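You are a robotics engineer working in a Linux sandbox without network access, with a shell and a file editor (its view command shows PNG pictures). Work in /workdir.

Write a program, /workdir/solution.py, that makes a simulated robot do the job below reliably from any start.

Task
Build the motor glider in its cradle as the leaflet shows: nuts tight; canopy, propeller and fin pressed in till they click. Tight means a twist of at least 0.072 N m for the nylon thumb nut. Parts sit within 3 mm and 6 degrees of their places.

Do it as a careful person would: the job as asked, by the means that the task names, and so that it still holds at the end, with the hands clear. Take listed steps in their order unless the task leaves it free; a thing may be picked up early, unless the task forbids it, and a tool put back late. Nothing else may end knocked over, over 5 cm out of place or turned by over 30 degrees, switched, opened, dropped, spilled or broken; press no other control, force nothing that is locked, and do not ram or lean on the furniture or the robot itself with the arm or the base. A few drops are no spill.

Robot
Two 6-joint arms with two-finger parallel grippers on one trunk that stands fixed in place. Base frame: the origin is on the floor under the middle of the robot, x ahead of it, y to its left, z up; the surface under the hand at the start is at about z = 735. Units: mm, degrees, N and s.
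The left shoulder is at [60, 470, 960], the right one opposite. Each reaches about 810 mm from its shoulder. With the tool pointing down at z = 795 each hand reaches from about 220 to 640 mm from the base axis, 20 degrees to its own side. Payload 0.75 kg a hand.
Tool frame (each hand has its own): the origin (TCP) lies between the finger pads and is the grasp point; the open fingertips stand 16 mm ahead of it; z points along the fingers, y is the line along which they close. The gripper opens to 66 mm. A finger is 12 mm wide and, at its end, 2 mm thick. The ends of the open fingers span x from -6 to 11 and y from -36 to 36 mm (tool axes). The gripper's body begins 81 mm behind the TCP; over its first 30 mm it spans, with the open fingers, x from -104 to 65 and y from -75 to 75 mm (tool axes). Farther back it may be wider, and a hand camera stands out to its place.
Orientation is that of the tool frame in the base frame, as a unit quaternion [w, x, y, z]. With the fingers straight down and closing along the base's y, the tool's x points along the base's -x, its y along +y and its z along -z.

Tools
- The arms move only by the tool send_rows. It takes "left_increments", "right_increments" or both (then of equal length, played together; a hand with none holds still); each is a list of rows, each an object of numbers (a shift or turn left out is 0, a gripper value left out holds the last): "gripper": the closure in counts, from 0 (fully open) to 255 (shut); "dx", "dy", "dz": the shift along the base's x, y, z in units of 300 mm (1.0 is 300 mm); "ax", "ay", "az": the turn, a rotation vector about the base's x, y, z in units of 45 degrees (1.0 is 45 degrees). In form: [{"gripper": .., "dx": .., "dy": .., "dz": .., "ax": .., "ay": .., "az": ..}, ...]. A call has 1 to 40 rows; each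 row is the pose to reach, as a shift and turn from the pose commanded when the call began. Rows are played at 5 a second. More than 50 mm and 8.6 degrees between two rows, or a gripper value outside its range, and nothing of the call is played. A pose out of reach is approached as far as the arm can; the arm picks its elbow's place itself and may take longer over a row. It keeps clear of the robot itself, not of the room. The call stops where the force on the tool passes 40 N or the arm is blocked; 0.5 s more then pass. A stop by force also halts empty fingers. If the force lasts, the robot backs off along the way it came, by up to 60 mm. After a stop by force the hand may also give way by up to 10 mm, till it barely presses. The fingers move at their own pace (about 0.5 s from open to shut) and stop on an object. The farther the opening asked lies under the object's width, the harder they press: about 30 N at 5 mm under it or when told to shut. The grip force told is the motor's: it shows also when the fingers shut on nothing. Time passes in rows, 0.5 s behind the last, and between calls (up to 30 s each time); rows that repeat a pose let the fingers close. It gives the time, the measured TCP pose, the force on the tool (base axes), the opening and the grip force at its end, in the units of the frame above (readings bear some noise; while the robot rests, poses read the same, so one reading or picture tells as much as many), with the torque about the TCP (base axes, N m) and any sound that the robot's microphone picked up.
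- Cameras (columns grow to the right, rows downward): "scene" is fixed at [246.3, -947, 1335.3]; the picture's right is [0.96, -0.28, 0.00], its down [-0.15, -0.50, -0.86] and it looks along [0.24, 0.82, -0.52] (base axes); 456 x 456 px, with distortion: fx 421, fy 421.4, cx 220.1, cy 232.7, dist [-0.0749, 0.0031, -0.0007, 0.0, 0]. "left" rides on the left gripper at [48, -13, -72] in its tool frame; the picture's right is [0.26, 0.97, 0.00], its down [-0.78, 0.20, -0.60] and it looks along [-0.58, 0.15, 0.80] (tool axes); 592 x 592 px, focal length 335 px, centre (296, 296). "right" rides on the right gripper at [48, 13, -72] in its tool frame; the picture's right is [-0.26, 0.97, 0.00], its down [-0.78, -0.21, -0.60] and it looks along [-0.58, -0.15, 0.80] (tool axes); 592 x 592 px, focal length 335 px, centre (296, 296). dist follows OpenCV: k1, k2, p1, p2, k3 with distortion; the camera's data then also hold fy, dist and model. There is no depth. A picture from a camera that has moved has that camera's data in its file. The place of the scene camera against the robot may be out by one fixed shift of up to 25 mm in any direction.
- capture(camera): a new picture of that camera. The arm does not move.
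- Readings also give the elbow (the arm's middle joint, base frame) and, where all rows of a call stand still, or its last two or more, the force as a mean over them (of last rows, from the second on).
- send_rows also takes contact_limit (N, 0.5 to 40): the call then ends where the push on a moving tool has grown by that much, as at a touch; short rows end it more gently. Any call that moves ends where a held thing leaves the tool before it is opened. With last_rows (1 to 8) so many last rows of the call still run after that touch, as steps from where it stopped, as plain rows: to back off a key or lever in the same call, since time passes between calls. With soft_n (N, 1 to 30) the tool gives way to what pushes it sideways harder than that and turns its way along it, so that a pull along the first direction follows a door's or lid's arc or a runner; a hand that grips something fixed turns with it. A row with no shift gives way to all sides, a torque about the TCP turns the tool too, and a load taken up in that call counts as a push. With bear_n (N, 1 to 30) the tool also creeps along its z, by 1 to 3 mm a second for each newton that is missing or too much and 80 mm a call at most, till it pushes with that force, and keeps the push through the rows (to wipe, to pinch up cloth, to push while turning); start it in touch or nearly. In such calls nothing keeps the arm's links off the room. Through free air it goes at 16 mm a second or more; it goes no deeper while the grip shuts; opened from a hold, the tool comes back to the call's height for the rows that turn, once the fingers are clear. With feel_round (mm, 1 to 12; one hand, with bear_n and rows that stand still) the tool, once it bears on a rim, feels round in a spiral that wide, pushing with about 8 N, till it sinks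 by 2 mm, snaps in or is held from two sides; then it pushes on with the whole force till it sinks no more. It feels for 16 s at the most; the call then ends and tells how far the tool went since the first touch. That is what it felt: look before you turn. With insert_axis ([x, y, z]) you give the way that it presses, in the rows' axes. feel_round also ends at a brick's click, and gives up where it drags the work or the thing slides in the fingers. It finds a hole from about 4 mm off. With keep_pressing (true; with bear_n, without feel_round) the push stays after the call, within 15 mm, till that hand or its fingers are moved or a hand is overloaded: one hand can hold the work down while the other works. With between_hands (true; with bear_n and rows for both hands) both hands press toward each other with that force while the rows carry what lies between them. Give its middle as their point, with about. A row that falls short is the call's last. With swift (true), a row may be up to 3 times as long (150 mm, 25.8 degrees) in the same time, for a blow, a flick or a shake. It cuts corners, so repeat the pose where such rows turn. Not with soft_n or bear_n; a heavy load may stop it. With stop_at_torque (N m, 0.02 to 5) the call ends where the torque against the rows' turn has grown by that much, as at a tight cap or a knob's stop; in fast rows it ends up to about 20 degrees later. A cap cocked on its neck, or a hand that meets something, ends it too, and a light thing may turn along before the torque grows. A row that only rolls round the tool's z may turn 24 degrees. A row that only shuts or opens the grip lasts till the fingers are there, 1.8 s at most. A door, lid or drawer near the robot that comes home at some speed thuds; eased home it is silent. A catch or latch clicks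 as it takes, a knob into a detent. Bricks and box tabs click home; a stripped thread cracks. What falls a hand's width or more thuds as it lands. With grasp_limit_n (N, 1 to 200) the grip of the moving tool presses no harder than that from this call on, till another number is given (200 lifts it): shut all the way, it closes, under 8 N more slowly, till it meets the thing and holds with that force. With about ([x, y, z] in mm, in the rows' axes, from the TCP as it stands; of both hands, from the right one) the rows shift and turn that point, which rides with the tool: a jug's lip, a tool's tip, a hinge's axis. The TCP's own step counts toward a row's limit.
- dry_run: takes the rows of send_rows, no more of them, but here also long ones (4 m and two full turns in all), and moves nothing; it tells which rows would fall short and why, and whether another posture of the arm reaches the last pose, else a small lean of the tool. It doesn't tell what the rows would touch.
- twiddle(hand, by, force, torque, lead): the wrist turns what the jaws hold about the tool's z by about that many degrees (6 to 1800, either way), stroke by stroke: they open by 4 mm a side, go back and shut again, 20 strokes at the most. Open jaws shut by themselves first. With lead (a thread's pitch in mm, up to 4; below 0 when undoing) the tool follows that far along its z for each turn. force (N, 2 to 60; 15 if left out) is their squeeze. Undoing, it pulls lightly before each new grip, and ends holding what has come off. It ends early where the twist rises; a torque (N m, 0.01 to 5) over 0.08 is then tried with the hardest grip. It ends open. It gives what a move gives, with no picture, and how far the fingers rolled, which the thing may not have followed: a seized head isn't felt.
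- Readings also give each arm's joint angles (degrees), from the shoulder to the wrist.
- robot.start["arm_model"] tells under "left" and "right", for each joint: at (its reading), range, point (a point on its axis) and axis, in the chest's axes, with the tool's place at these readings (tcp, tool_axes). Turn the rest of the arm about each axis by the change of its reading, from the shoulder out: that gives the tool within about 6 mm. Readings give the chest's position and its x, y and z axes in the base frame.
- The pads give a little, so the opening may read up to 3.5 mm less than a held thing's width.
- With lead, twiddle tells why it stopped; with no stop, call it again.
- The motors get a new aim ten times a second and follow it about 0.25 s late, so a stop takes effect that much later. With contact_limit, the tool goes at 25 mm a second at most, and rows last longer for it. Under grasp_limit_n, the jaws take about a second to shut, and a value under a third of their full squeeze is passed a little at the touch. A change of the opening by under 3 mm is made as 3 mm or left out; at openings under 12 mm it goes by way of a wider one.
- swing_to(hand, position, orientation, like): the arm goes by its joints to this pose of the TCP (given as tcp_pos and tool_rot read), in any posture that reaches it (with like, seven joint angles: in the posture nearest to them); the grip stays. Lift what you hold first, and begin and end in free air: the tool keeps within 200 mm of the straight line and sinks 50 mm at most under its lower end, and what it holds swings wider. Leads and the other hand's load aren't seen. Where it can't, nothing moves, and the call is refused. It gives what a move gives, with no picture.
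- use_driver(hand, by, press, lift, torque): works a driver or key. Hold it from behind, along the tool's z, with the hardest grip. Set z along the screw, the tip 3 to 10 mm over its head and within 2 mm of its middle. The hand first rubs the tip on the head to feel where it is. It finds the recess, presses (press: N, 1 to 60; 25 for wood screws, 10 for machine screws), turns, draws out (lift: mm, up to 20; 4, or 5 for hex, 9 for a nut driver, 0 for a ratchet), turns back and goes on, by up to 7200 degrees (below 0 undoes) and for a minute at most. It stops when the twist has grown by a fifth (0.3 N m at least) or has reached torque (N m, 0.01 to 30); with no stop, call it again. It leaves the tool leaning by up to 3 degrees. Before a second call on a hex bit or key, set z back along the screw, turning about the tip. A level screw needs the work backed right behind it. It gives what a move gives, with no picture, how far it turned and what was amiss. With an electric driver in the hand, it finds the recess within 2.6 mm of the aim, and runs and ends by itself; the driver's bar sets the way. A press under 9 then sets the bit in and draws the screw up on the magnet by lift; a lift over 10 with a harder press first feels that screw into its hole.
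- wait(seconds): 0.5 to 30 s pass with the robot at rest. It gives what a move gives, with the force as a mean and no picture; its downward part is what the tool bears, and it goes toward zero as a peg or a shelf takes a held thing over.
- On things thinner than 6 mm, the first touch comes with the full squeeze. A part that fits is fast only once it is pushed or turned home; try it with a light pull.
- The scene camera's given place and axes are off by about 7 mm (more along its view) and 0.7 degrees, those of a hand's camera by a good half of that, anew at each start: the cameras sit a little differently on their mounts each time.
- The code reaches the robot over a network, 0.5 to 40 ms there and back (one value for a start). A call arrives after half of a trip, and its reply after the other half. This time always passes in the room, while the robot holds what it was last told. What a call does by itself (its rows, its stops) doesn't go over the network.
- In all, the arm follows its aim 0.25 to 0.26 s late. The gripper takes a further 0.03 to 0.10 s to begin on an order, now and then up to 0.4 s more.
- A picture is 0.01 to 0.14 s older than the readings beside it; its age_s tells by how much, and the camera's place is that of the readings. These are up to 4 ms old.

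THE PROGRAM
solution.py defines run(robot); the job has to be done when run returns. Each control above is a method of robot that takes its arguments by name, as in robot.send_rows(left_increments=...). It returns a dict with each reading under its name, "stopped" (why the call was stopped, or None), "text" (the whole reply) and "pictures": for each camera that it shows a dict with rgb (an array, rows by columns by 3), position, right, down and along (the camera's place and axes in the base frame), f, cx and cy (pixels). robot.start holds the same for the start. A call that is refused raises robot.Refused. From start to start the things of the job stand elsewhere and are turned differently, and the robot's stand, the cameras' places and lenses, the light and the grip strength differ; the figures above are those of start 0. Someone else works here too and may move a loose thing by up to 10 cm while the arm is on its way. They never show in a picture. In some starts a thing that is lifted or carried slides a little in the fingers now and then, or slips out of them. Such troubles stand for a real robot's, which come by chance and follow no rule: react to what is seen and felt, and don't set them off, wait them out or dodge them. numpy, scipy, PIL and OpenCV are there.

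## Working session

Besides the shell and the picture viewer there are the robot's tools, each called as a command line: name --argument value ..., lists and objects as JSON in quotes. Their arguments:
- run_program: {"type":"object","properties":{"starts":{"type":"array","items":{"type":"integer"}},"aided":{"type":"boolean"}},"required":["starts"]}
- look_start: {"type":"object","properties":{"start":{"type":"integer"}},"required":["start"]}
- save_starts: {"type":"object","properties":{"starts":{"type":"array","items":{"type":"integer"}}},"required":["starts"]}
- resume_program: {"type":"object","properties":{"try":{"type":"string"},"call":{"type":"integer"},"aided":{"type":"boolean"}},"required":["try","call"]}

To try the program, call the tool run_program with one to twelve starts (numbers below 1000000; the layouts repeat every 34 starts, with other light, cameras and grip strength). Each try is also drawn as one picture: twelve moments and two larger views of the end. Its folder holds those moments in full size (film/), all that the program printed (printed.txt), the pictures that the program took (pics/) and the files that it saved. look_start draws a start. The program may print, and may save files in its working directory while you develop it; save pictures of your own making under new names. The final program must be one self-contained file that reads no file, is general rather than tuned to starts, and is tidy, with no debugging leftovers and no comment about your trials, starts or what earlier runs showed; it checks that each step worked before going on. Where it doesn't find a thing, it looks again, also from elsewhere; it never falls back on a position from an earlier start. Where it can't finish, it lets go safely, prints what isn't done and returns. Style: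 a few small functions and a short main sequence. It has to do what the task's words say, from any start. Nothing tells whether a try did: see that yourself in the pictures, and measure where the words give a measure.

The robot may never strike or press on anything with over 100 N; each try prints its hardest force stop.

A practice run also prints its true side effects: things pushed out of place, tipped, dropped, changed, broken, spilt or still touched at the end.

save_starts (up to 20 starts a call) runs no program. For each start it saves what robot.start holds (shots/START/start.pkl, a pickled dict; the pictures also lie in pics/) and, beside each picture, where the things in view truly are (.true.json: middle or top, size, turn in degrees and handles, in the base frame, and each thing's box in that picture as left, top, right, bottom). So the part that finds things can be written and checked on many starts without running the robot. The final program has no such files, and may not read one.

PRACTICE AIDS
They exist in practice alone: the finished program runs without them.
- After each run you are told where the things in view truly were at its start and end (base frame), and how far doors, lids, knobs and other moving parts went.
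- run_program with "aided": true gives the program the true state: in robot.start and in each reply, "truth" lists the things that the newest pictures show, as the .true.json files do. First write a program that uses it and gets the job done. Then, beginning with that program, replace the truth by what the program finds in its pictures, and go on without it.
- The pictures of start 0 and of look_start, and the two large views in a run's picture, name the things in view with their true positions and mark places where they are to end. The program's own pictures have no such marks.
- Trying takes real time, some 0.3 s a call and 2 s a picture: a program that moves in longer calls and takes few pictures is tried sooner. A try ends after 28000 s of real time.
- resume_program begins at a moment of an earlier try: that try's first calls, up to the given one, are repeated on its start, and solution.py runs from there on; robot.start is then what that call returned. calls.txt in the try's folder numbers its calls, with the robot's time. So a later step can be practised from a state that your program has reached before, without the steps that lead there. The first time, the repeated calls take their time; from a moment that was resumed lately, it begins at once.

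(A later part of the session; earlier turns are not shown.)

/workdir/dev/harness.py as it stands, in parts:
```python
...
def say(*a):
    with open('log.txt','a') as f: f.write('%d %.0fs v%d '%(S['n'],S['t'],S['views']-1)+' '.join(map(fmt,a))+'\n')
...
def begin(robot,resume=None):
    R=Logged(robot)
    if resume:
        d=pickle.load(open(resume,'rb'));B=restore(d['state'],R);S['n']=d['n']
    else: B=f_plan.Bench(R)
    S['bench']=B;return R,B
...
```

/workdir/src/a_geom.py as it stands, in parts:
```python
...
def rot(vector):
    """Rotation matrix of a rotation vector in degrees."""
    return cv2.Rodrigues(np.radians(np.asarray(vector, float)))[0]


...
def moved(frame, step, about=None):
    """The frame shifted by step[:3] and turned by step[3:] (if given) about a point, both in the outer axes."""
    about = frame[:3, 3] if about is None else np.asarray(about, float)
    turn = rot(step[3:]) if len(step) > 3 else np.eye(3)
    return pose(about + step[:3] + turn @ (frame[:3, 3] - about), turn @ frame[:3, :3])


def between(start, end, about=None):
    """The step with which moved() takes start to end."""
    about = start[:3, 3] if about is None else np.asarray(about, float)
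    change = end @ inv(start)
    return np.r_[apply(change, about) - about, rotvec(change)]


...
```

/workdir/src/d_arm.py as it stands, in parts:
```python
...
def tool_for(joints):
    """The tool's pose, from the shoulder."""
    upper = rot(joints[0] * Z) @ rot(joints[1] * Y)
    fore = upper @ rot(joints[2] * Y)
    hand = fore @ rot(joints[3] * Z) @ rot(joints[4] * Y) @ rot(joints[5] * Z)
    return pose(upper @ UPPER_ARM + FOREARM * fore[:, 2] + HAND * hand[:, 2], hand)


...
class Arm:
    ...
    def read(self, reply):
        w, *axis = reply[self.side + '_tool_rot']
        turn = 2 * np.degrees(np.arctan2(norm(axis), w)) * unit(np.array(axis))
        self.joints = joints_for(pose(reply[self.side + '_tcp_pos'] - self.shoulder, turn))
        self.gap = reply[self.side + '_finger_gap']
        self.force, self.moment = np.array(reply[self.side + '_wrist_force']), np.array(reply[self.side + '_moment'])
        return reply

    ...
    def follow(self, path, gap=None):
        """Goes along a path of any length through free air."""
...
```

```bash
cd /workdir; cat src/e_kit.py src/f_plan.py src/h_job.py
```

```text
from d_arm import *  #DEV


# ---------------------------------------------------------------- the parts and how to hold them

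def pinches(point, axis, width, leans, cost=0.0, skews=(0,)):
    """Tool poses in a part's frame that close along an axis on a point, each with the width held and a cost."""
    result = []
    for lean, side, skew in itertools.product(leans, (1, -1), skews):
        across = rot(skew * Z) @ axis
        along = rot(lean * across) @ (X if axis[2] else -Z)
        turn = np.c_[np.cross(side * across, along), side * across, along]
        result.append((pose(point - turn @ PINCH, turn), width / np.cos(np.radians(skew)) + abs(skew) / 5, cost + abs(skew) / 5))
    return result


def box_pinches(size, high):
    result = pinches(high * Z, X, size[0], range(-55, 56, 5)) + pinches(high * Z, Y, size[1], range(-55, 56, 5), 0.3)
    return result + [grip for axis, width in zip((X, Y, Z), size) for grip in pinches(size[2] / 2 * Z, axis, width, range(0, 360, 15), 1)]


def rests(shape):
    """The poses in which a shape lies on a level top at the origin, the upright one first."""
    planes, result = ConvexHull(shape.points).equations, []
    heights = -(planes[:, :3] @ shape.middle + planes[:, 3])
    for down in (-Z, X, -X, Y, -Y, Z):
        best = np.argmin(heights + 1000 * (planes[:, :3] @ down < 0.95))
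        axis = np.cross(planes[best, :3], -Z)
        turn = rot(angle(planes[best, :3], -Z) * (unit(axis) if norm(axis) > 1e-6 else Y))
        result.append(pose(heights[best] * Z - turn @ shape.middle, turn))
    return result


class Part:
    """A piece of the kit. Its seat is in the fuselage's frame; it goes in against its way, and over its depth."""

    def __init__(self, name, shape, seat, depth, grips, twins=1, home=None, way=Z, clicks=False):
        self.name, self.shape, self.seat, self.depth, self.way, self.clicks = name, shape, pose(seat), depth, way, clicks
        self.grips, self.widths, self.costs = map(np.array, zip(*grips))
        self.twins = np.array([pose(turn=turn * Z) for turn in np.arange(twins) * 360 / twins])
        self.rests, self.cloud = rests(shape), shape.cloud(6)
        self.frame, self.done = home, False


def kit():
    """The parts in the leaflet's order."""
    leans = range(-55, 56, 5)
    battery, receiver = Shape([Solid(bevelled(16, 44, 20, 1.5), YELLOW)]), Shape([Solid(bevelled(14, 22, 20, 1.5), DARK)])
    parts = [Part('battery', battery, (0, 136, 54), 10, box_pinches((16, 44, 20), 15), 2),
             Part('receiver', receiver, (0, 96, 54), 10, box_pinches((14, 22, 20), 15), 2)]
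    parts += [Part('servo', servo_shape(), (0, y, 54), 10, box_pinches((11, 22, 20), 15)) for y in (-39, -71)]
    grips = [grip for y in (0, -25, 25) for grip in pinches((0, y, 6), X, 42, leans, abs(y) / 15, (0, -15, 15, -30, 30))]
    parts.append(Part('canopy', canopy_shape(), (0, 123.3, DECK), 3, grips, clicks=True))
    parts.append(Part('propeller', propeller_shape(), (0, 200, 56), 12, pinches((0, 16, -1), X, 26, leans),
                      home=pose((2, 370, 21), 8.5 * Y), way=Y, clicks=True))
    grips = [grip for x in (-45, 45) for grip in pinches((x, -4, -1), Y, 51, leans)]
    parts.append(Part('tailplane', tailplane_shape(), (0, -176, DECK), 4, grips, home=pose((20, -285, 10))))
    parts.append(Part('fin', fin_shape(), (0, -176, 53), 16, pinches((0, -6, 50), X, 5, leans), home=pose((100, -385, 0)), clicks=True))
    grips = [grip for x in (-185, 185) for grip in pinches((x, 5, 9), Y, 59, leans)]
    parts.append(Part('wing', WING, (0, 28, 80), 20, grips, home=WING_HOME))
    grips = pinches(7.5 * Z, X, 15.5, range(-135, 136, 5)) + pinches(6 * Z, Z, 12, range(0, 360, 15), 1)
    return parts + [Part('nut', nut_shape(), (0, y, WING_TOP), 11, grips, 24) for y in STUDS]
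from e_kit import *  #DEV


# ---------------------------------------------------------------- planning

class Bench:
    """The arms and what is known of the things on the table."""

    def __init__(self, robot):
        self.arms = [Arm(robot, side) for side in ('left', 'right')]
        self.parts, self.fuselage = kit(), FUSELAGE_HOME

    def things(self, but=None):
        loads = [arm.load for arm in self.arms]
        lying = [(part.shape, part.frame) for part in self.parts if part is not but and part not in loads and part.frame is not None]
        return [(GROUND, pose()), (STANDS, pose()), (FUSELAGE, self.fuselage)] + lying

    def room(self, points, slack, but=None):
        """The least room between some points and the things."""
        return min(shape.distance(apply(inv(frame), points), slack) for shape, frame in self.things(but))

    def opening(self, part, frame, grip):
        """How far the fingers can open round a part in a grip without touching anything, or None."""
        tool, width = frame @ part.grips[grip], part.widths[grip]
        points, slack = hand_cloud(width + 1.5)
        if part.shape.distance(apply(part.grips[grip], points), 0 * slack) < 0 or self.room(apply(tool, points), slack, part) < 1:
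            return None
        for gap in np.minimum(width + np.array([22, 14, 7]), 66):
            points, slack = hand_cloud(gap)
            if self.room(apply(tool, points), slack, part) > (gap - width) / 8:
                return gap
        return None

    def hold_costs(self, part, frames, way=Z):
        """How awkward each grip is for each arm with the part at each frame; inf where it is out of reach."""
        tools = np.asarray(frames)[:, None] @ part.grips
        leans = np.degrees(np.arccos(np.clip(-tools[..., 2, 2], -1, 1)))
        fair = leans < np.where(tools[..., 2, 0] > 0, 46, 56)
        costs = np.full((len(frames), len(self.arms), len(part.grips)), np.inf)
        for index, arm in enumerate(self.arms):
            left = np.minimum(spare(arm.joints_at(tools[fair])), spare(arm.joints_at(pose(way * (part.depth + 8)) @ tools[fair])))
            costs[:, index][fair] = np.where(left > 0, (leans[fair] / 25) ** 2 + 8 / (np.abs(left) + 4), np.inf)
        return costs + part.costs

    def spots(self, part, count=36):
        """Free places on the board for putting a part down, well spread."""
        half = norm(part.shape.high - part.shape.low) / 2
        places = corners(np.arange(-175, 130, 15), np.arange(-420, 421, 30), [0])
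        things = self.things(part)[1:]
        free = np.min([solid.distance(apply(inv(frame), places + lift * Z)) for shape, frame in things for solid in shape.solids
                       for lift in (8, 50)], 0)
        free = np.minimum(np.minimum(free, 70), (BOARD_HALF - np.abs(places[:, :2])).min(1) + 8) - half
        chosen = []
        for index in np.argsort(-free):
            if free[index] > 6 and all(norm(places[index] - places[other]) > 70 for other in chosen):
                chosen.append(index)
        return places[chosen][:count], 25 / (free[chosen][:count] + 10)

    def chain(self, part, frames, costs, starts, goals):
        """The cheapest way from one of the first frames to one of the last, as (from, to, arm, grip) for each carry."""
        checked = {}
        while True:
            ends = np.where(np.arange(len(frames)) >= len(frames) - goals, 0, np.inf)
            stages = []
            for _ in range(3):
                totals = costs + ends[:, None, None]
                finish = costs + totals.min(0)
                stages.append((totals.argmin(0), finish))
                ends = np.minimum(ends, finish.min((1, 2)) + 5)
                ends[:starts] = np.inf
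            here = int(finish[:starts].min((1, 2)).argmin())
            if np.isinf(finish[here].min()):
                return None
            carries = []
            while here < len(frames) - goals:
                targets, finish = stages.pop()
                arm, grip = np.unravel_index(finish[here].argmin(), finish[here].shape)
                carries.append((here, targets[arm, grip], arm, grip))
                here = targets[arm, grip]
            for node, grip in [(node, grip) for *nodes, _, grip in carries for node in nodes]:
                if (node, grip) not in checked:
                    checked[node, grip] = self.opening(part, frames[node], grip)
                if checked[node, grip] is None:
                    costs[node, :, grip] = np.inf
                    break
            else:
                return carries

    def plan(self, part):
        """The next carry toward a part's seat: the arm, the grip, the frames it goes from and to, and whether it is the last."""
        starts, goals = part.frame @ part.twins, self.fuselage @ part.seat @ part.twins
        first, last = self.hold_costs(part, starts), self.hold_costs(part, goals, part.way)
        last[:, :, np.abs(part.grips[:, :3, 1]).max(1) < 0.999] = np.inf
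        frames, costs = np.r_[starts, goals], np.r_[first, last]
        carries = self.chain(part, frames, costs, len(starts), len(goals))
        for lying in ([part.rests[:1], part.rests[:3]] if carries is None else []):
            places, crowded = self.spots(part)
            stops = np.array([pose(place, turn * Z) @ rest for place in places for turn in range(0, 360, 30) for rest in lying]).reshape(-1, 4, 4)
            middle = self.hold_costs(part, stops) + np.repeat(crowded, 12 * len(lying))[:, None, None]
            frames, costs = np.r_[starts, stops, goals], np.r_[first, middle, last].astype('f4')
            carries = self.chain(part, frames, costs, len(starts), len(goals))
            if carries:
                break
        if carries is None:
            raise Trouble(f'the {part.name} cannot be reached')
        start, end, arm, grip = carries[0]
        return self.arms[arm], grip, frames[start], frames[end], len(carries) == 1

    def route(self, arm, goal, gap):
        """Joint angles that lead to the goal's, over whatever is in the way."""
        points, slack = hand_cloud(gap)
        points = np.r_[points[::4], np.zeros((0, 3)) if arm.load is None else apply(arm.hold, arm.load.cloud)]

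        def room(joints):
            return self.room(apply(arm.tool_at(joints), points), np.zeros(len(points)))

        needed = min(20, room(arm.joints) - 1, room(goal) - 1)
        for lift in (0, 4, 8, 14, 22, 32):
            up = np.array([0, -lift, 0, 0, 0, 0])
            path = [arm.joints + up, goal + up, goal] if lift else [goal]
            over = subdivided([arm.joints + up, goal + up], 15, 6)
            if all(room(joints) > (20 if lift else needed) for joints in over):
                break
        return path

    def travel(self, arm, goal, gap=None):
        """Takes a hand to a pose in free air."""
        joints = np.clip(arm.joints_at(goal), LOWEST - 4, HIGHEST + 4)
        arm.follow(self.route(arm, joints, arm.gap if gap is None else max(gap, arm.gap)), gap)
from f_plan import *  #DEV


# ---------------------------------------------------------------- handling the parts

def screens(bench, arm, but=None):
    """What may hide a part, or the fuselage, from an arm's camera."""
    held = [] if arm.load in (None, but) else [(arm.load.shape, arm.tool @ arm.hold)]
    return bench.things(but)[1:] + [arm.hand] + held


def measure(bench, arm, view, part, reaches=(12, 6, 3, 2)):
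    """Refines where a resting part is; tells whether it is there."""
    middle = apply(part.frame, part.shape.middle)
    frame, _, agree, expected = view.fit(part.shape, part.frame, spread(4, 4, 0.2, 0.3, 0.3, 8), screens(bench, arm, part), reaches, middle)
    note('measure', part.name, agree, expected, between(part.frame, frame, middle))  #DEV
    if agree > max(12, 0.55 * expected):
        part.frame = frame
        return True
    return False


def measure_load(bench, arm, view, doubt):
    """Refines how a part sits in the fingers; tells whether it is there."""
    tool, part = arm.tool, arm.load
    frame, _, agree, expected = view.fit(part.shape, tool @ arm.hold, turned(doubt, tool), screens(bench, arm, part), (10, 5, 3, 2), apply(tool, PINCH))
    note('load', part.name, agree, expected, between(arm.hold, inv(tool) @ frame, PINCH))  #DEV
    if agree > max(12, 0.5 * expected):
        arm.hold = inv(tool) @ frame
        return True
    return False


def measure_fuselage(bench, arm, view, point):
    others = [thing for thing in screens(bench, arm) if thing[0] is not FUSELAGE]
    guess = pose(bench.fuselage[:3, 3] * (1, 1, 0), heading(bench.fuselage) * Z)
    frame, _, agree, expected = view.fit(FUSELAGE, guess, spread(1.5, 1.5, 0.3, 0.1, 0.1, 0.3), others, (8, 4, 2), point)
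    note('fuselage', agree, expected, between(FUSELAGE_HOME, frame, point))  #DEV
    if agree > max(25, 0.5 * expected):
        bench.fuselage = frame
        return True
    return False


def park(bench, arm):
    side = 1 if arm.side == 'left' else -1
    bench.travel(arm, arm.tool_at(np.array([-12 * side, -8, 95, 0, 85, 0])), 66)


def pick(bench, arm, part, grip, frame):
    """Takes a part off the table."""
    part.frame, width = frame, part.widths[grip]
    gap = bench.opening(part, frame, grip)
    bench.travel(arm, pose(15 * Z) @ frame @ part.grips[grip] @ pose(-45 * Z), gap)
    if not measure(bench, arm, arm.look(), part):
        raise Trouble(f'the {part.name} is not where it was')
    goal = part.frame @ part.grips[grip]
    near = goal @ pose(-22 * Z)
    arm.glide(near)
    arm.settle(near, apply(near, PINCH), 1.0, goal[:3, 2])
    measure(bench, arm, arm.look(), part)
    goal = part.frame @ part.grips[grip]
    arm.glide(goal, step=6)
    arm.settle(goal, apply(goal, PINCH), 0.8)
    note('at grip', between(goal, arm.tool, apply(goal, PINCH)), arm.force)  #DEV
    arm.grip(0)
    note('gripped', arm.gap, width, between(goal, arm.tool, apply(goal, PINCH)), arm.force)  #DEV
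    if not width - 4.5 < arm.gap < width + 3:
        raise Trouble(f'the {part.name} was missed')
    measure(bench, arm, arm.look(), part)
    arm.load, arm.hold = part, inv(arm.tool) @ part.frame
    arm.glide(pose((part.depth + 15) * Z) @ arm.tool)


def seat(bench, arm, part, frame):
    """Brings a held part to its seat and pushes it home."""
    place = inv(bench.fuselage) @ frame
    mouth = lambda height: bench.fuselage @ pose(part.way * (part.depth + height)) @ place
    goal = lambda height: mouth(height) @ inv(arm.hold)
    bench.travel(arm, pose(15 * Z) @ goal(20) @ pose(-10 * Z))
    for height, tolerance in ((12, 1.5), (2.5, 0.3)):
        view = arm.look()
        measure_load(bench, arm, view, spread(1.5, 0.3, 1.5, 0.5, 4, 0.5))
        measure_fuselage(bench, arm, view, mouth(0)[:3, 3])
        arm.glide(goal(height))
        arm.settle(goal(height), mouth(height)[:3, 3], tolerance, part.way)
        note('over', height, between(mouth(height), arm.tool @ arm.hold), arm.force)  #DEV
    view = arm.look()
    measure_load(bench, arm, view, spread(1.5, 0.3, 1.5, 0.5, 4, 0.5))
    measure_fuselage(bench, arm, view, mouth(0)[:3, 3])
    return mouth, goal
```

```bash
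cd /workdir; for f in harness.py x1.py x2.py mv.py sim.py why.py dv.py; do echo "=== $f"; cat dev/$f; done; cat solution.py; ls runs
```

```text
=== harness.py
import sys,os,pickle,time,re
sys.path[:0]=['/workdir/src','/workdir/dev']
import numpy as np
np.set_printoptions(precision=2,suppress=True,linewidth=200)
import a_geom,d_arm,f_plan
from a_geom import *
S=dict(n=0,t=0,truth={},views=0,bench=None,tag='')
def fmt(a): return '%.2f'%a if isinstance(a,(float,np.floating)) else re.sub(r'\s+',' ',str(a))
def say(*a):
    with open('log.txt','a') as f: f.write('%d %.0fs v%d '%(S['n'],S['t'],S['views']-1)+' '.join(map(fmt,a))+'\n')
a_geom.HOOKS[:]=[say]
class Logged:
    def __init__(s,r): s.r=r;s.start=r.start;s.Refused=r.Refused;s.keep(r.start)
    def keep(s,r):
        for t in r.get('truth') or []: S['truth'][t['name']]=[u for u in r['truth'] if u['name']==t['name']]
    def __getattr__(s,name):
        def call(**k):
            r=getattr(s.r,name)(**k);S['n']+=1;S['t']=r.get('time',S['t']);s.keep(r)
            extra={a:b for a,b in r.items() if not a.startswith(('left','right','chest','time','text','stopped','pictures','truth','stops so','taken'))}
            if r.get('stopped') or extra: say('!!',r.get('stopped') or '',extra)
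            if name!='capture':
                with open('calls.pkl','ab') as f: pickle.dump((S['n'],name,k,{a:b for a,b in r.items() if a not in('pictures','truth')}),f)
            return r
        return call
if not hasattr(d_arm.Arm,'look0'):
    d_arm.Arm.look0=d_arm.Arm.look;d_arm.Arm.send0=d_arm.Arm.send
def look(self,picture=None):
    picture=picture or self.robot.capture(camera=self.side)['pictures'][self.side]
    n=len(self.sightings);e=self.errors;v=self.look0(picture);B=S['bench']
    if len(self.sightings)>n: say('look',self.side[0],'new',between(self.tool_at(self.joints,e)@self.mount,self.sightings[-1][1]),'res',between(v.camera,self.sightings[-1][1]))
    else: say('look',self.side[0],'no grid')
    dump(B,'v%03d.pkl'%S['views'],dict(pic=picture,camera=v.camera,side=self.side,truth=dict(S['truth'])));S['views']+=1
    return v
def send(self,aims,gap=None,**o):
    q=self.joints;r=self.send0(aims,gap,**o)
    with open('moves.pkl','ab') as f: pickle.dump((S['n'],self.side,q,np.array(aims),self.joints,o,r['stopped'],self.force,self.moment,self.load is not None),f)
    return r
d_arm.Arm.look=look;d_arm.Arm.send=send
def state(B):
    return dict(fuselage=B.fuselage,parts=[{k:v for k,v in p.__dict__.items() if k in('frame','done','sure','seat')} for p in B.parts],
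      arms=[{k:(B.parts.index(v) if k=='load' and v is not None else v) for k,v in a.__dict__.items() if k!='robot'} for a in B.arms],extra={k:v for k,v in B.__dict__.items() if k not in('arms','parts','fuselage')})
def dump(B,name,more={}):
    pickle.dump(dict(state=state(B),n=S['n'],**more),open(name,'wb'))
def restore(st,robot=None):
    B=f_plan.Bench.__new__(f_plan.Bench);B.parts=f_plan.kit();B.fuselage=st['fuselage'];B.arms=[];B.__dict__.update(st.get('extra',{}))
    for p,d in zip(B.parts,st['parts']): p.__dict__.update({k:v for k,v in d.items() if k!='seat' or p.name in('servo','nut')})
    for d in st['arms']:
        a=d_arm.Arm.__new__(d_arm.Arm);a.__dict__.update(d);a.robot=robot
        if a.load is not None: a.load=B.parts[a.load]
        B.arms.append(a)
    return B
def checkpoint(name): say('CHECKPOINT',name,S['n']);dump(S['bench'],'cp_%s.pkl'%name);print('cp',name,S['n'],end='; ')
def begin(robot,resume=None):
    R=Logged(robot)
    if resume:
        d=pickle.load(open(resume,'rb'));B=restore(d['state'],R);S['n']=d['n']
    else: B=f_plan.Bench(R)
    S['bench']=B;return R,B
def origin():
    for n,o in (('blue project board',(0,0)),('glider fuselage',(15,-4)),('glider wing',(-115,0)),('glider fin',(100,-388))):
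        if n in S['truth']: return np.round((np.array(S['truth'][n][0]['centre'][:2])-o-(5,0))/10)*10+(5,0)
def from_truth(B,only=None):
    b=origin()
    for name in('battery','receiver','servo','canopy','nut'):
        P=[p for p in B.parts if p.name==name and not p.done and (only is None or p is only)];T=[t for n,l in S['truth'].items() if name in n for t in l if t['centre'][2]<790]
        for p,t in zip(P,T): p.frame=pose((t['centre'][0]-b[0],t['centre'][1]-b[1],t['foot_top_z'][0]-747),(0,0,t['yaw']+90))
def truth(name):
    b=origin();return [(np.array(t['centre'])-np.r_[b,747],t['yaw']+90,t['tilt'],np.array(t['foot_top_z'])-747) for n,l in S['truth'].items() if name in n for t in l]
=== x1.py
from harness import *
from h_job import *
def view_pose(arm,target,dist=260,az=0,el=62):
    along=rot(az*Z)@rot(el*Y)@X;R=rot(az*Z)@rot((el-53)*Y)@np.diag([-1.,1,-1])
    return pose(np.array(target)-dist*along-R@arm.mount[:3,3],R)
def startup(B):
    for arm in B.arms:
        v=arm.look(arm.robot.start['pictures'][arm.side]);arm.find_fingers(v)
    for arm,s in zip(B.arms[::-1],(-1,1)):
        for (t,az,el),gap in zip((((-20,120*s,0),-45*s,60),((0,300*s,0),15*s,70),((20,330*s,0),-10*s,50)),(66,30,66)):
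            g=view_pose(arm,t,300,az,el);say('spare',spare(arm.joints_at(g)));B.travel(arm,g,gap);v=arm.look();arm.find_fingers(v);say('mount',between(arm.given_mount,arm.mount))
def run(robot):
    R,B=begin(robot);startup(B);checkpoint('seen')
    from_truth(B)
    for part in B.parts[:4]:
        if part.name=='servo':
            park(B,B.arms[0]) if part is B.parts[2] else 0
            arm=B.arms[1];B.travel(arm,view_pose(arm,(-50,-330,0),300,0,70),66);arm.look();from_truth(B,part)
        arm,grip,a,b,last=B.plan(part);say('plan',part.name,arm.side,grip,last)
        pick(B,arm,part,grip,a)
        mouth,goal=seat(B,arm,part,b);checkpoint('over%d'%B.parts.index(part))
        arm.settle(goal(2.5),mouth(2.5)[:3,3],.3)
        for h in (-1,-4,-7,-10,-12,-14):
            arm.glide(goal(h),step=2);say('push',h,between(mouth(h),arm.tool@arm.hold),arm.force)
            if arm.force[2]>10: break
        v=arm.look();measure_load(B,arm,v,spread(1.5,.3,1.5,.5,4,.5));measure_fuselage(B,arm,v,mouth(0)[:3,3]);say('seated',between(B.fuselage@inv(FUSELAGE_HOME)@b,arm.tool@arm.hold))
        part.frame=arm.tool@arm.hold;arm.grip(part.widths[grip]+7);arm.load=None;part.done=True
        arm.glide(pose(20*Z)@arm.tool@pose(-25*Z));v=arm.look();measure(B,arm,v,part);say('truth',truth(part.name))
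=== x2.py
from harness import *
from h_job import *
def run(robot):
    R,B=begin(robot);a=B.arms[0]
    a.follow([np.array([-35,50,45,5,70,-35.])])
    K=('dx','dy','dz','ax','ay','az')
    def step(tag,*ds):
        r=a.read(R.send_rows(left_increments=[dict(zip(K,(np.array(d)/(300,300,300,45,45,45)).tolist())) for d in ds]));say(tag,np.array(r['left_joint angles'])[[0,1,3,4,5,6]],r['left_tcp_pos'],r['left_wrist_force'])
    T=tool_for(a.joints);rad=rot(-35*Z)@X;tan=rot(-35*Z)@Y;O=np.zeros(3)
    for tag,d,n in (('roll',np.r_[O,.1*T[:3,2]],12),('rad',np.r_[-.2*rad,O],14),('pitch',np.r_[O,.1*tan],12)):
        for i in range(n): step(tag,d,d)
    for i in range(6): step('bumpz',np.r_[-3*Z,O],np.zeros(6))
    for i in range(6): step('bumptiny',np.r_[-.7*Z,O],np.zeros(6))
    for i in range(6): step('bumppitch',np.r_[O,.5*tan],np.zeros(6))
    for i in range(8): d=np.r_[-2*Z,O];step('down',d,d)
=== mv.py
from harness import *
from d_arm import *
import glob
def loadall(f):
    f=open(f,'rb');L=[]
    while True:
        try: L.append(pickle.load(f))
        except EOFError: return L
def rundir(r): return glob.glob(f'/workdir/runs/{r}*')[0]
if __name__=='__main__':
  M=loadall(rundir(sys.argv[1])+'/moves.pkl');a,b=map(int,sys.argv[2:4])
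  for n,side,q0,aims,q1,o,st,F,T,ld in M:
    if a<=n<=b:
        J=slopes(tool_for,q1);tau=(J[:3].T@F*np.degrees(1)/1000+J[3:].T@T)
        print(n,len(aims),'want',aims[-1]-q0,'miss',q1-aims[-1],'tau',tau[:3].round(1),'q2 %.0f'%q1[2])
=== sim.py
from dv import *
from f_plan import *
class R: pass
def truth_of(k):
    TT={}
    for f in glob.glob(f'/workdir/shots/{k}/pics/*.true.json'):
        for t in json.load(open(f))['things']: TT[t['name'],tuple(t['centre'])]=t
    TT=list(TT.values())
    b=np.array([np.array(t['centre'][:2])-o for t in TT for n,o in (('fuselage',(15,-4)),('wing',(-115,0)),('fin',(100,-388))) if n in t['name']][0])
    return TT,b
def frame_of(t,b,part,k=0):
    rest=part.rests[0]
    if t['tilt']>60 and part.name!='propeller':
        rest=part.rests[3+k%2] if part.name=='receiver' and t['foot_top_z'][1]-t['foot_top_z'][0]>20 else part.rests[1+k%2]
    z=-12 if t['foot_top_z'][0]<740 and not 5<t['tilt']<60 else 0
    return pose((t['centre'][0]-b[0],t['centre'][1]-b[1],z),(0,0,t['yaw']+90))@rest
def bench_for(k):
    r=R();r.start=pickle.load(open(f'/workdir/shots/{k}/start.pkl','rb'));B=Bench(r);TT,b=truth_of(k)
    for a in B.arms: a.errors[:2]=520-b[0],-b[1]
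    for t in TT:
        for p in B.parts:
            if p.frame is None and p.name in t['name']: p.frame=frame_of(t,b,p,k);break
    return B,b
def lean(T): return angle(T[:3,2],-Z)
if __name__=='__main__':
  for k in map(int,sys.argv[1:]) if sys.argv[1:] else range(34):
    B,b=bench_for(k);out=[]
    for p in B.parts[:-3]+B.parts[-2:]+B.parts[-3:-2]:
        if p.frame is None: out.append(p.name[:3]+':?');continue
        s='';t=time.time()
        try:
            for i in range(4):
                arm,g,a,e,last=B.plan(p);s+='%s%s%d/%d'%(arm.side[0].upper(),'xyz'[np.abs(p.grips[g,:3,1]).argmax()],lean(a@p.grips[g]),lean(e@p.grips[g]));p.frame=e
                if last: break
        except Trouble: s+='FAIL';p.frame=B.fuselage@p.seat
        out.append(p.name[:3]+':'+s+('(%.0fs)'%(time.time()-t) if time.time()-t>2 else ''))
    print(k,b.astype(int),' '.join(out),flush=True)
=== why.py
from sim import *
def why(B,p,frames,way=Z,n=4):
    C=B.hold_costs(p,frames,way);idx=np.argsort(C,axis=None);names=['ground','stands','fus']+[q.name for q in B.parts if q is not p and q.frame is not None];R=[]
    for i in idx[:400]:
        f,a,g=np.unravel_index(i,C.shape)
        if np.isinf(C[f,a,g]): break
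        tool=frames[f]@p.grips[g];pts,sl=hand_cloud(p.widths[g]+7);own=p.shape.distance(apply(p.grips[g],hand_cloud(p.widths[g]+1.5)[0]),0*sl)
        d=[(min((s.distance(apply(inv(fr)@tool,pts))-sl).min() for s in sh.solids),nm,sh,fr) for (sh,fr),nm in zip(B.things(p),names)];m=min(d,key=lambda e:e[0])
        w=np.min([s.distance(apply(inv(m[3])@tool,pts))-sl for s in m[2].solids],0).argmin()
        R.append((min(m[0],own*10),'LR'[a],'lean %.0f'%lean(tool),'xz %.2f'%tool[2,0],'own %.1f'%own,m[1],'%.1f'%m[0],pts[w].round(0),'cost %.1f'%C[f,a,g]))
    print('  n',np.isfinite(C).sum())
    for r in sorted(R,key=lambda r:-r[0])[:n]: print('   ',*r[1:])
for arg in sys.argv[1:]:
    k,i=map(int,arg.split(':'));B,b=bench_for(k);p=B.parts[i]
    for q in B.parts[:min(i,8)]: q.frame=B.fuselage@q.seat
    print(k,p.name,'board',p.frame[:3,3].round(0),'base',p.frame[:2,3]+b,'yaw %.0f'%heading(p.frame));why(B,p,p.frame@p.twins,n=2);why(B,p,B.fuselage@p.seat@p.twins,p.way,n=1)
=== dv.py
import sys;sys.path[:0]=['/workdir/src','/workdir/dev']
import pickle,glob,time,json
from c_view import *
from mont import mont
np.set_printoptions(precision=2,suppress=True,linewidth=170)
def lab(im,t,y=16):
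    im=np.ascontiguousarray(im);cv2.putText(im,t,(3,y),0,0.5,(0,255,0),1);return im
def sd(*a): return np.diag(np.array(a,float)**2)
def draw(v,items,others=(),sc=2,gam=0.7,box=None,size=None,pad=25,reach=3):
    S=[]
    for sh,fr in items:
        p,t,ti=v.samples(sh,fr,[o for o in list(others)+list(items) if o[0] is not sh])
        if len(p)==0: continue
        px,o=v.across(apply(fr,p),t@fr[:3,:3].T);S.append((px,o,v.edges(px,o,ti,reach)))
    if box is None:
        if size and S:
            a=np.vstack([s[0] for s in S]);c=(a.min(0)+a.max(0))/2;w=min(int((a.max(0)-a.min(0)).max()+2*pad),592);x0,y0=np.clip(c-w/2,0,592-w).astype(int);box=(x0,y0,w,w)
        else: box=(0,0,592,592)
    x0,y0,w,h=box
    if size: sc=size/w
    im=cv2.resize(v.rgb[y0:y0+h,x0:x0+w,::-1],(int(round(w*sc)),int(round(h*sc))),interpolation=cv2.INTER_CUBIC);im=(255*(np.clip(im,0,255)/255)**gam).astype('u1')
    f=lambda p:tuple(int(round(16*((a-b+.5)*sc-.5))) for a,b in zip(p,(x0,y0)))
    for px,o,e in S:
        for a,b,c in zip(px,o,e):
            cv2.circle(im,f(a),16,(0,0,255) if np.isnan(c) else (0,255,0) if abs(c)<1 else (0,255,255),-1,cv2.LINE_AA,4)
    return im
def calib(make,p0,obs,prior,reaches=(6,4,3,2,2),verbose=True):
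    """make(p, ob)->Shape; obs: list of dict(v, key, others); poses: shared dict in each ob['poses'][key]=(frame, guess, spread)"""
    names=list(p0);p=np.array([p0[k] for k in names],float);pp=p.copy();pr=np.array([1/prior.get(k,prior['*'])**2 for k in names])
    P=obs[0]['poses'];keys=list(P);n=len(p)
    for reach in reaches:
        H=np.zeros((n+6*len(keys),)*2);b=np.zeros(len(H));allr=[];cache={}
        def shapes(ob):
            k=ob.get('sk')
            if k not in cache: cache[k]=[make(dict(zip(names,p+d)),ob) for d in np.vstack([np.zeros(n),0.02*np.eye(n)])]
            return cache[k]
        for ob in obs:
            v=ob['v'];fr=P[ob['key']][0];sh=shapes(ob);pts,tan,ti=v.samples(sh[0],fr,ob.get('others',()))
            if 'sel' in ob: k=ob['sel'](pts);pts,tan,ti=pts[k],tan[k],ti[k]
            if len(pts)<6: continue
            W=apply(fr,pts);px,o=v.across(W,tan@fr[:3,:3].T);e=v.edges(px,o,ti,reach);ok=np.isfinite(e);r=-np.nan_to_num(e)
            loc=apply(inv(v.camera),W);pull=np.c_[o,-np.sum(o*loc[:,:2],1)/loc[:,2]]*v.focal/loc[:,2:]@v.camera[:3,:3].T
            J=np.zeros((len(r),len(H)));i=n+6*keys.index(ob['key']);J[:,i:i+6]=np.c_[pull,np.radians(np.cross(W-fr[:3,3],pull))]
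            for j in range(n):
                E=np.vstack([it.ends for it in sh[j+1].solids+sh[j+1].marks if it.tint is not None]);d=E[:,1]-E[:,0]
                t=np.clip(np.einsum('ijk,jk->ij',pts[:,None]-E[:,0],d)/np.maximum((d*d).sum(1),1e-9),0,1);Q=E[:,0]+t[...,None]*d-pts[:,None]
                Q=Q[np.arange(len(pts)),norm(Q,axis=2).argmin(1)];Q[norm(Q,axis=1)>0.2]=0;J[:,j]=np.sum((Q@fr[:3,:3].T)*pull,1)/0.02
            w=ok/(1+(r/max(reach/2,.7))**2)**2;H+=J.T@(J*w[:,None]);b+=J.T@(w*r);allr.append(np.where(ok,r,np.nan))
        H[:n,:n]+=np.diag(pr);b[:n]+=pr*(p-pp)
        for i,k in enumerate(keys):
            s=slice(n+6*i,n+6*i+6);A=inv(P[k][2]);H[s,s]+=A;b[s]+=A@between(P[k][1],P[k][0])
        x=-np.linalg.solve(H,b);p+=x[:n]
        for i,k in enumerate(keys): P[k][0]=moved(P[k][0],x[n+6*i:n+6*i+6])
        allr=np.concatenate(allr)
    if verbose:
        print('n',len(allr),'found %.2f good %.2f mad %.2f'%(np.isfinite(allr).mean(),np.mean(np.abs(allr)<1),np.nanmedian(np.abs(allr))))
        print(' '.join('%s=%.2f(%.2f)'%(k,a,s) for k,a,s in zip(names,p,np.sqrt(np.diag(inv(H))))))
    return dict(zip(names,p))

def hand(gap):
    tip=[(-.8,0,15),(-.8,1.6,15),(9.2,0,14.3),(9.2,1.6,14.3),(-19.1,5,-36.9),(-19.1,25.2,-36.9),(20,5,-39.6),(20,25.2,-39.6)]
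    base=np.vstack([corners((-26,24),(5,26),(-40,-55)),corners((-21,18),(5,26),(-33,)),corners((-22,19),(6,26),(-80,))])
    return Shape([Solid((np.array(p)+(0,gap/2,0))*(1,s,1),t) for s in(-1,1) for p,t in((tip,DARK),(base,None))])
def views006():
    import ld,kin
    L,S=ld.load('006');Cs=pickle.load(open('/workdir/dev/C006.pkl','rb'));V={}
    off={'right':pose((4.06,6.4,2.24),(-.41,.23,-.26)),'left':pose((1.15,.81,2.61),(.06,.11,.68))};H=hand(66)
    for i,C in Cs.items():
        h=S[i]['h'];v=View(S[i]['pic'],C);v.hand=(H,C@inv(inv(kin.tcp(S[i]['r'],h))@kin.campose(S[i]['pic']))@off[h]);V[i]=v
    return V
import sys;sys.path[:0]=['/workdir/src','/workdir/dev'];sys.dont_write_bytecode=True
from x2 import run
003_start9
004_start0
005_start0
006_start0
007_start2
007_start6
007_start7
008_start3
009_start0
010_start0
011_start0
```

View /workdir/start0/pics/000_scene.png

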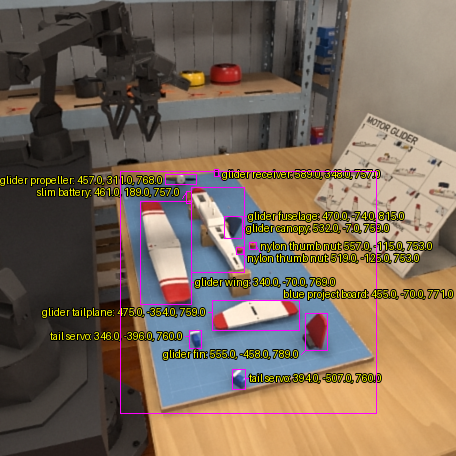

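```bash
cd /workdir; cat > dev/x3.py <<'E'
from harness import *
from h_job import *
def run(robot):
    R,B=begin(robot);a=B.arms[0];rng=np.random.default_rng(1)
    K=('dx','dy','dz','ax','ay','az')
    def rows(ds): return a.read(R.send_rows(left_increments=[dict(zip(K,(np.array(d)/(300,300,300,45,45,45)).tolist())) for d in ds]))
    for q in ([-35,50,32,5,70,-35.],[-30,40,55,15,60,-20.],[-20,25,85,0,65,-20.]):
        q=np.array(q);a.follow([q]);tan=rot(q[0]*Z)@Y;T0=tool_for(q)
        for mode in ('A','B'):
          for trial in range(3):
            goal=moved(T0,np.r_[rng.uniform(-3,3,3),rng.uniform(-1,1,3)]);out=[]
            for it in range(4):
                s=between(tool_for(a.joints),goal);up=np.r_[15*Z,0,0,0];side=np.r_[9*tan,0,0,0]
                if it and mode=='B': s[3:]=0
                rows([s+up+side,s+up+side,s+up*.7,s+up*.35,s])
                e=between(goal,tool_for(a.joints));e[:3]=rot(-q[0]*Z)@e[:3];out.append('%.1f %.1f %.1f|%.1f'%(*e[:3],norm(e[3:])))
            h=tool_for(a.joints);rows([np.r_[-2*Z,0,0,0],np.r_[-4*Z,0,0,0]]);e=between(h,tool_for(a.joints));e[:3]=rot(-q[0]*Z)@e[:3]
            say(q[2],mode,' ; '.join(out),' down',e[:3].round(1))
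E
sed -i 's/from x2/from x3/' solution.py
```

```text
(no output)
```

run_program --starts '[0,2]'

```text
start 0: the program ran to its end; ended at 133 s after 93 calls; force stops 0; side effects: none; picture: runs/012_start0/film.png
truly, at the start (base frame, mm): slim battery middle [461.0, 189.0, 757.0], turned 68.0 degrees; glider receiver middle [589.0, 348.0, 757.0], turned 80.0 degrees; tail servo middle [394.0, -507.0, 760.0], turned 123.0 degrees; tail servo middle [346.0, -396.0, 760.0], turned 98.0 degrees; glider wing middle [340.0, -70.0, 769.0], turned 0.0 degrees; glider tailplane middle [475.0, -354.0, 759.0], turned -90.0 degrees; glider canopy middle [532.0, -7.0, 759.0], turned -123.0 degrees; nylon thumb nut middle [519.0, -125.0, 753.0], turned 34.0 degrees; nylon thumb nut middle [557.0, -115.0, 753.0], turned -164.0 degrees; glider fin middle [555.0, -458.0, 789.0], turned -90.0 degrees; glider propeller middle [457.0, 311.0, 768.0], turned -180.0 degrees; glider fuselage middle [470.0, -74.0, 815.0], turned -90.0 degrees; blue project board middle [455.0, -70.0, 771.0], turned -90.0 degrees
truly, at the end (base frame, mm): slim battery middle [461.0, 189.0, 757.0], turned 68.0 degrees; glider receiver middle [589.0, 348.0, 757.0], turned 80.0 degrees; tail servo middle [394.0, -507.0, 760.0], turned 123.0 degrees; tail servo middle [346.0, -396.0, 760.0], turned 98.0 degrees; glider wing middle [340.0, -70.0, 769.0], turned 0.0 degrees; glider tailplane middle [475.0, -354.0, 759.0], turned -90.0 degrees; glider canopy middle [532.0, -7.0, 759.0], turned -123.0 degrees; nylon thumb nut middle [519.0, -125.0, 753.0], turned 34.0 degrees; nylon thumb nut middle [557.0, -115.0, 753.0], turned -164.0 degrees; glider fin middle [555.0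, -458.0, 789.0], turned -90.0 degrees; glider propeller middle [457.0, 311.0, 768.0], turned -180.0 degrees; glider fuselage middle [470.0, -74.0, 815.0], turned -90.0 degrees; blue project board middle [455.0, -70.0, 771.0], turned -90.0 degrees; racing drone middle [408.0, 731.0, 963.0], turned -2.0 degrees

start 2: the program ran to its end; ended at 135 s after 93 calls; force stops 0; side effects: none; picture: runs/012_start2/film.png
truly, at the start (base frame, mm): slim battery middle [465.0, 162.0, 757.0], turned -52.0 degrees; glider receiver middle [597.0, 331.0, 757.0], turned -3.0 degrees; tail servo middle [318.0, -300.0, 760.0], turned 7.0 degrees; tail servo middle [492.0, -206.0, 760.0], turned 156.0 degrees; glider wing middle [390.0, -70.0, 769.0], turned 0.0 degrees; glider tailplane middle [525.0, -354.0, 759.0], turned -90.0 degrees; glider canopy middle [571.0, 193.0, 759.0], turned 167.0 degrees; nylon thumb nut middle [553.0, 369.0, 753.0], turned 5.0 degrees; nylon thumb nut middle [576.0, -409.0, 753.0], turned 80.0 degrees; glider fin middle [605.0, -458.0, 789.0], turned -90.0 degrees; glider propeller middle [507.0, 311.0, 768.0], turned -180.0 degrees; glider fuselage middle [520.0, -74.0, 815.0], turned -90.0 degrees; blue project board middle [505.0, -70.0, 771.0], turned -90.0 degrees
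truly, at the end (base frame, mm): slim battery middle [465.0, 162.0, 757.0], turned -52.0 degrees; glider receiver middle [597.0, 331.0, 757.0], turned -3.0 degrees; tail servo middle [318.0, -300.0, 760.0], turned 7.0 degrees; tail servo middle [492.0, -206.0, 760.0], turned 156.0 degrees; glider wing middle [390.0, -70.0, 769.0], turned 0.0 degrees; glider tailplane middle [525.0, -354.0, 759.0], turned -90.0 degrees; glider canopy middle [571.0, 193.0, 759.0], turned 167.0 degrees; nylon thumb nut middle [553.0, 369.0, 753.0], turned 5.0 degrees; nylon thumb nut middle [576.0, -409.0, 753.0], turned 80.0 degrees; glider fin middle [605.0, -458.0, 789.0], turned -90.0 degrees; glider propeller middle [507.0, 311.0, 768.0], turned -180.0 degrees; glider fuselage middle [520.0, -74.0, 815.0], turned -90.0 degrees; blue project board middle [505.0, -70.0, 771.0], turned -90.0 degrees; carbon arm middle [249.0, 634.0, 952.0], turned 3.0 degrees; racing drone middle [458.0, 731.0, 963.0], turned -2.0 degrees
```

```bash
cd /workdir; for d in $(ls -d runs/* | tail -2); do echo $d; cut -d' ' -f4- $d/log.txt; done
```

```text
runs/012_start0
32.00 A 1.0 -0.3 -12.4|1.0 ; -0.6 -0.4 -0.6|0.2 ; 0.6 -0.6 7.5|0.7 ; -0.8 0.9 -3.7|0.4  down [ 0.4 -0.6 -3.8]
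32.00 A -0.5 -0.4 -4.1|0.5 ; 1.2 0.1 0.5|0.2 ; 0.7 -0.1 -0.9|0.2 ; -1.5 0.8 0.0|0.1  down [ 1.1 -0.1 -0. ]
32.00 A -0.2 -1.4 -4.4|0.3 ; 0.1 0.4 3.2|0.4 ; -0.5 -0.4 5.3|0.4 ; 0.1 0.6 5.7|0.4  down [ 0. 0.1 -5.8]
32.00 B -0.0 0.2 -6.8|0.5 ; 0.3 -1.2 -0.3|0.5 ; -1.2 0.2 -5.2|1.0 ; 1.5 1.2 -0.8|1.0  down [-0.1 -0.2 -3.2]
32.00 B -0.3 -1.7 0.4|0.3 ; 0.3 0.0 3.7|0.6 ; 0.2 1.5 -2.0|0.4 ; 0.0 -0.7 1.2|0.4  down [-0.6 -0. -6.2]
32.00 B 0.8 0.1 0.2|0.1 ; -0.2 0.4 -0.4|0.1 ; -0.2 -1.0 -1.3|0.2 ; -0.5 0.7 -0.0|0.1  down [ 0.1 -0. -3.5]
55.00 A -0.2 1.3 1.3|0.3 ; -0.2 0.5 1.5|0.3 ; 0.2 -1.3 2.0|0.5 ; 0.2 0.6 6.5|0.3  down [-0.5 -0.1 -5.5]
55.00 A -0.8 -0.3 7.2|0.8 ; 0.4 1.0 1.0|0.3 ; -0.4 0.1 -1.5|0.1 ; 0.4 -0.1 1.0|0.2  down [-0.2 -0.3 -4.4]
55.00 A 0.1 0.8 -12.8|1.1 ; -0.7 -0.0 -4.8|0.8 ; 0.9 -0.1 4.4|0.7 ; 0.0 -0.4 4.2|0.3  down [-0.3 0.1 -3.1]
55.00 B -0.0 0.5 8.5|0.9 ; -0.1 -0.0 -0.5|0.9 ; -0.0 -0.4 0.2|0.9 ; 0.2 -0.3 -0.3|0.9  down [-0.1 0. -4.1]
55.00 B 0.5 0.6 -0.4|0.3 ; 0.3 -0.4 -0.4|0.3 ; -0.9 0.7 -3.4|0.8 ; -0.2 -0.5 1.9|0.7  down [ 0.3 0.1 -3.4]
55.00 B 0.4 -0.9 -10.3|0.8 ; -0.1 1.4 -3.0|1.1 ; 0.8 -0.3 1.4|1.0 ; -0.5 -0.7 -2.9|1.3  down [-0.4 -0.3 -4.3]
85.00 A 0.1 2.6 9.2|1.1 ; 0.5 -0.7 -0.5|0.5 ; 1.6 -0.4 0.6|0.2 ; -2.4 1.5 -5.2|0.5  down [ 0.6 -0.5 -2.1]
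85.00 A -0.7 -0.4 0.1|0.3 ; 1.1 -0.8 1.7|0.3 ; -0.7 0.2 -0.7|0.1 ; -0.1 0.4 -0.2|0.2  down [ 0.4 -0.2 -1.5]
85.00 A -0.0 0.3 -1.7|0.4 ; -0.8 -0.9 -3.0|0.2 ; -0.2 0.4 -0.8|0.3 ; 2.3 1.8 3.7|0.5  down [-0.2 -0.2 -2.4]
85.00 B -1.1 -1.5 -2.8|0.3 ; 0.5 0.7 0.3|0.3 ; 0.0 -0.6 -1.0|0.3 ; -0.2 0.2 -0.6|0.4  down [-0.2 0. -1.7]
85.00 B 1.2 0.4 0.3|0.2 ; -0.8 -0.5 -2.4|0.3 ; 0.1 1.0 0.9|0.3 ; 0.1 0.4 0.4|0.2  down [-0.2 0. -2.4]
85.00 B 0.2 -1.2 1.5|0.2 ; -0.3 0.8 -0.5|0.1 ; -0.5 -1.0 -0.2|0.1 ; 1.3 -0.4 1.1|0.2  down [-0. 0.1 -4.2]
runs/012_start2
32.00 A -0.9 -2.3 -10.1|1.4 ; 0.9 -0.1 -1.5|0.2 ; 0.0 0.7 0.7|0.4 ; -0.2 -0.4 0.6|0.3  down [ 0.1 -0.4 -4.3]
32.00 A -0.3 0.3 0.0|0.3 ; 0.4 -1.2 -0.6|0.4 ; -0.8 0.7 0.8|0.2 ; 1.0 0.2 -1.0|0.5  down [ 0.1 -0. -3.8]
32.00 A -0.1 0.2 0.8|0.3 ; -0.5 0.8 -1.0|0.2 ; 0.1 -0.4 7.1|0.5 ; -0.1 -0.5 1.7|0.3  down [ -0.7 -0.1 -10.7]
32.00 B 1.8 -1.0 -1.5|0.4 ; 0.1 0.9 -0.5|0.3 ; -1.9 0.3 1.6|0.2 ; 0.3 0.5 3.2|0.5  down [ 0.4 0.4 -5.7]
32.00 B -0.3 -1.1 -2.9|0.5 ; 0.1 -0.5 0.3|0.5 ; 0.3 0.0 -0.6|0.5 ; 0.1 -0.2 0.7|0.6  down [-0.7 -0. -3.5]
32.00 B 0.4 1.5 -0.3|0.3 ; 0.2 -0.6 -1.4|0.3 ; 0.3 -0.3 0.3|0.2 ; 0.2 -0.2 0.7|0.2  down [-0.1 -0.1 -2.1]
55.00 A 0.4 -1.2 1.7|0.7 ; -0.0 -0.8 -0.1|0.3 ; 0.5 0.3 3.7|0.3 ; -0.2 1.3 -0.9|0.3  down [-1. -0.8 -4.8]
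55.00 A 1.4 -0.1 12.9|1.1 ; -0.7 -0.7 -0.0|0.2 ; 0.2 0.7 0.6|0.3 ; -1.4 -0.3 -3.5|0.5  down [ 0.8 -0.1 -1.8]
55.00 A 0.1 1.0 -13.5|1.2 ; 1.8 -1.5 2.2|0.2 ; -0.5 0.2 -2.9|0.2 ; -0.8 -0.6 0.4|0.2  down [ 0.6 -0.1 -1.7]
55.00 B -0.7 1.1 13.4|1.2 ; 0.2 0.5 -0.0|1.2 ; 0.3 -0.8 -2.3|1.1 ; -0.8 -0.4 -3.1|0.7  down [-0.1 -0.4 -3.6]
55.00 B 0.8 0.7 3.7|0.5 ; -0.6 -0.3 -2.8|0.3 ; 0.4 -0.8 1.9|0.4 ; -0.9 1.2 -2.2|0.5  down [-0.2 -0. -5.3]
55.00 B -0.0 0.7 -10.2|1.1 ; 0.6 -0.1 -0.1|1.2 ; -0.9 -0.3 -2.5|1.4 ; 1.3 -1.3 5.1|1.0  down [-0.6 -0.2 -3. ]
85.00 A 0.1 2.2 8.1|1.0 ; 1.3 1.7 2.7|0.5 ; 0.3 -1.4 0.2|0.2 ; 0.2 0.3 -1.0|0.1  down [-0.2 -0.3 -2.8]
85.00 A 0.2 0.8 -2.4|0.4 ; 0.1 -0.8 -1.4|0.3 ; -1.2 0.5 -2.2|0.4 ; 0.3 -0.2 1.6|0.3  down [-0.2 0.2 -2.1]
85.00 A -0.3 -0.2 -3.0|0.2 ; -0.6 -0.1 1.3|0.2 ; -0.3 -0.4 1.8|0.2 ; 1.3 0.9 2.0|0.4  down [ 0.4 -0.1 -4.4]
85.00 B 0.6 -0.2 -1.7|0.5 ; -0.4 -0.9 -2.0|0.6 ; -0.5 1.1 -0.2|0.7 ; 1.0 -0.6 1.3|0.6  down [-0.1 -0. -2.7]
85.00 B 0.1 0.7 -0.7|0.2 ; -1.7 -0.7 -2.2|0.5 ; 0.9 -0.1 2.1|0.2 ; -0.2 -0.2 -0.7|0.3  down [ 0.4 0. -1.1]
85.00 B -0.4 0.9 -0.1|0.2 ; -0.2 -0.3 0.4|0.2 ; 0.4 -0.1 0.6|0.2 ; -0.4 1.3 -0.9|0.2  down [ 0.6 -0.1 -3.2]
```

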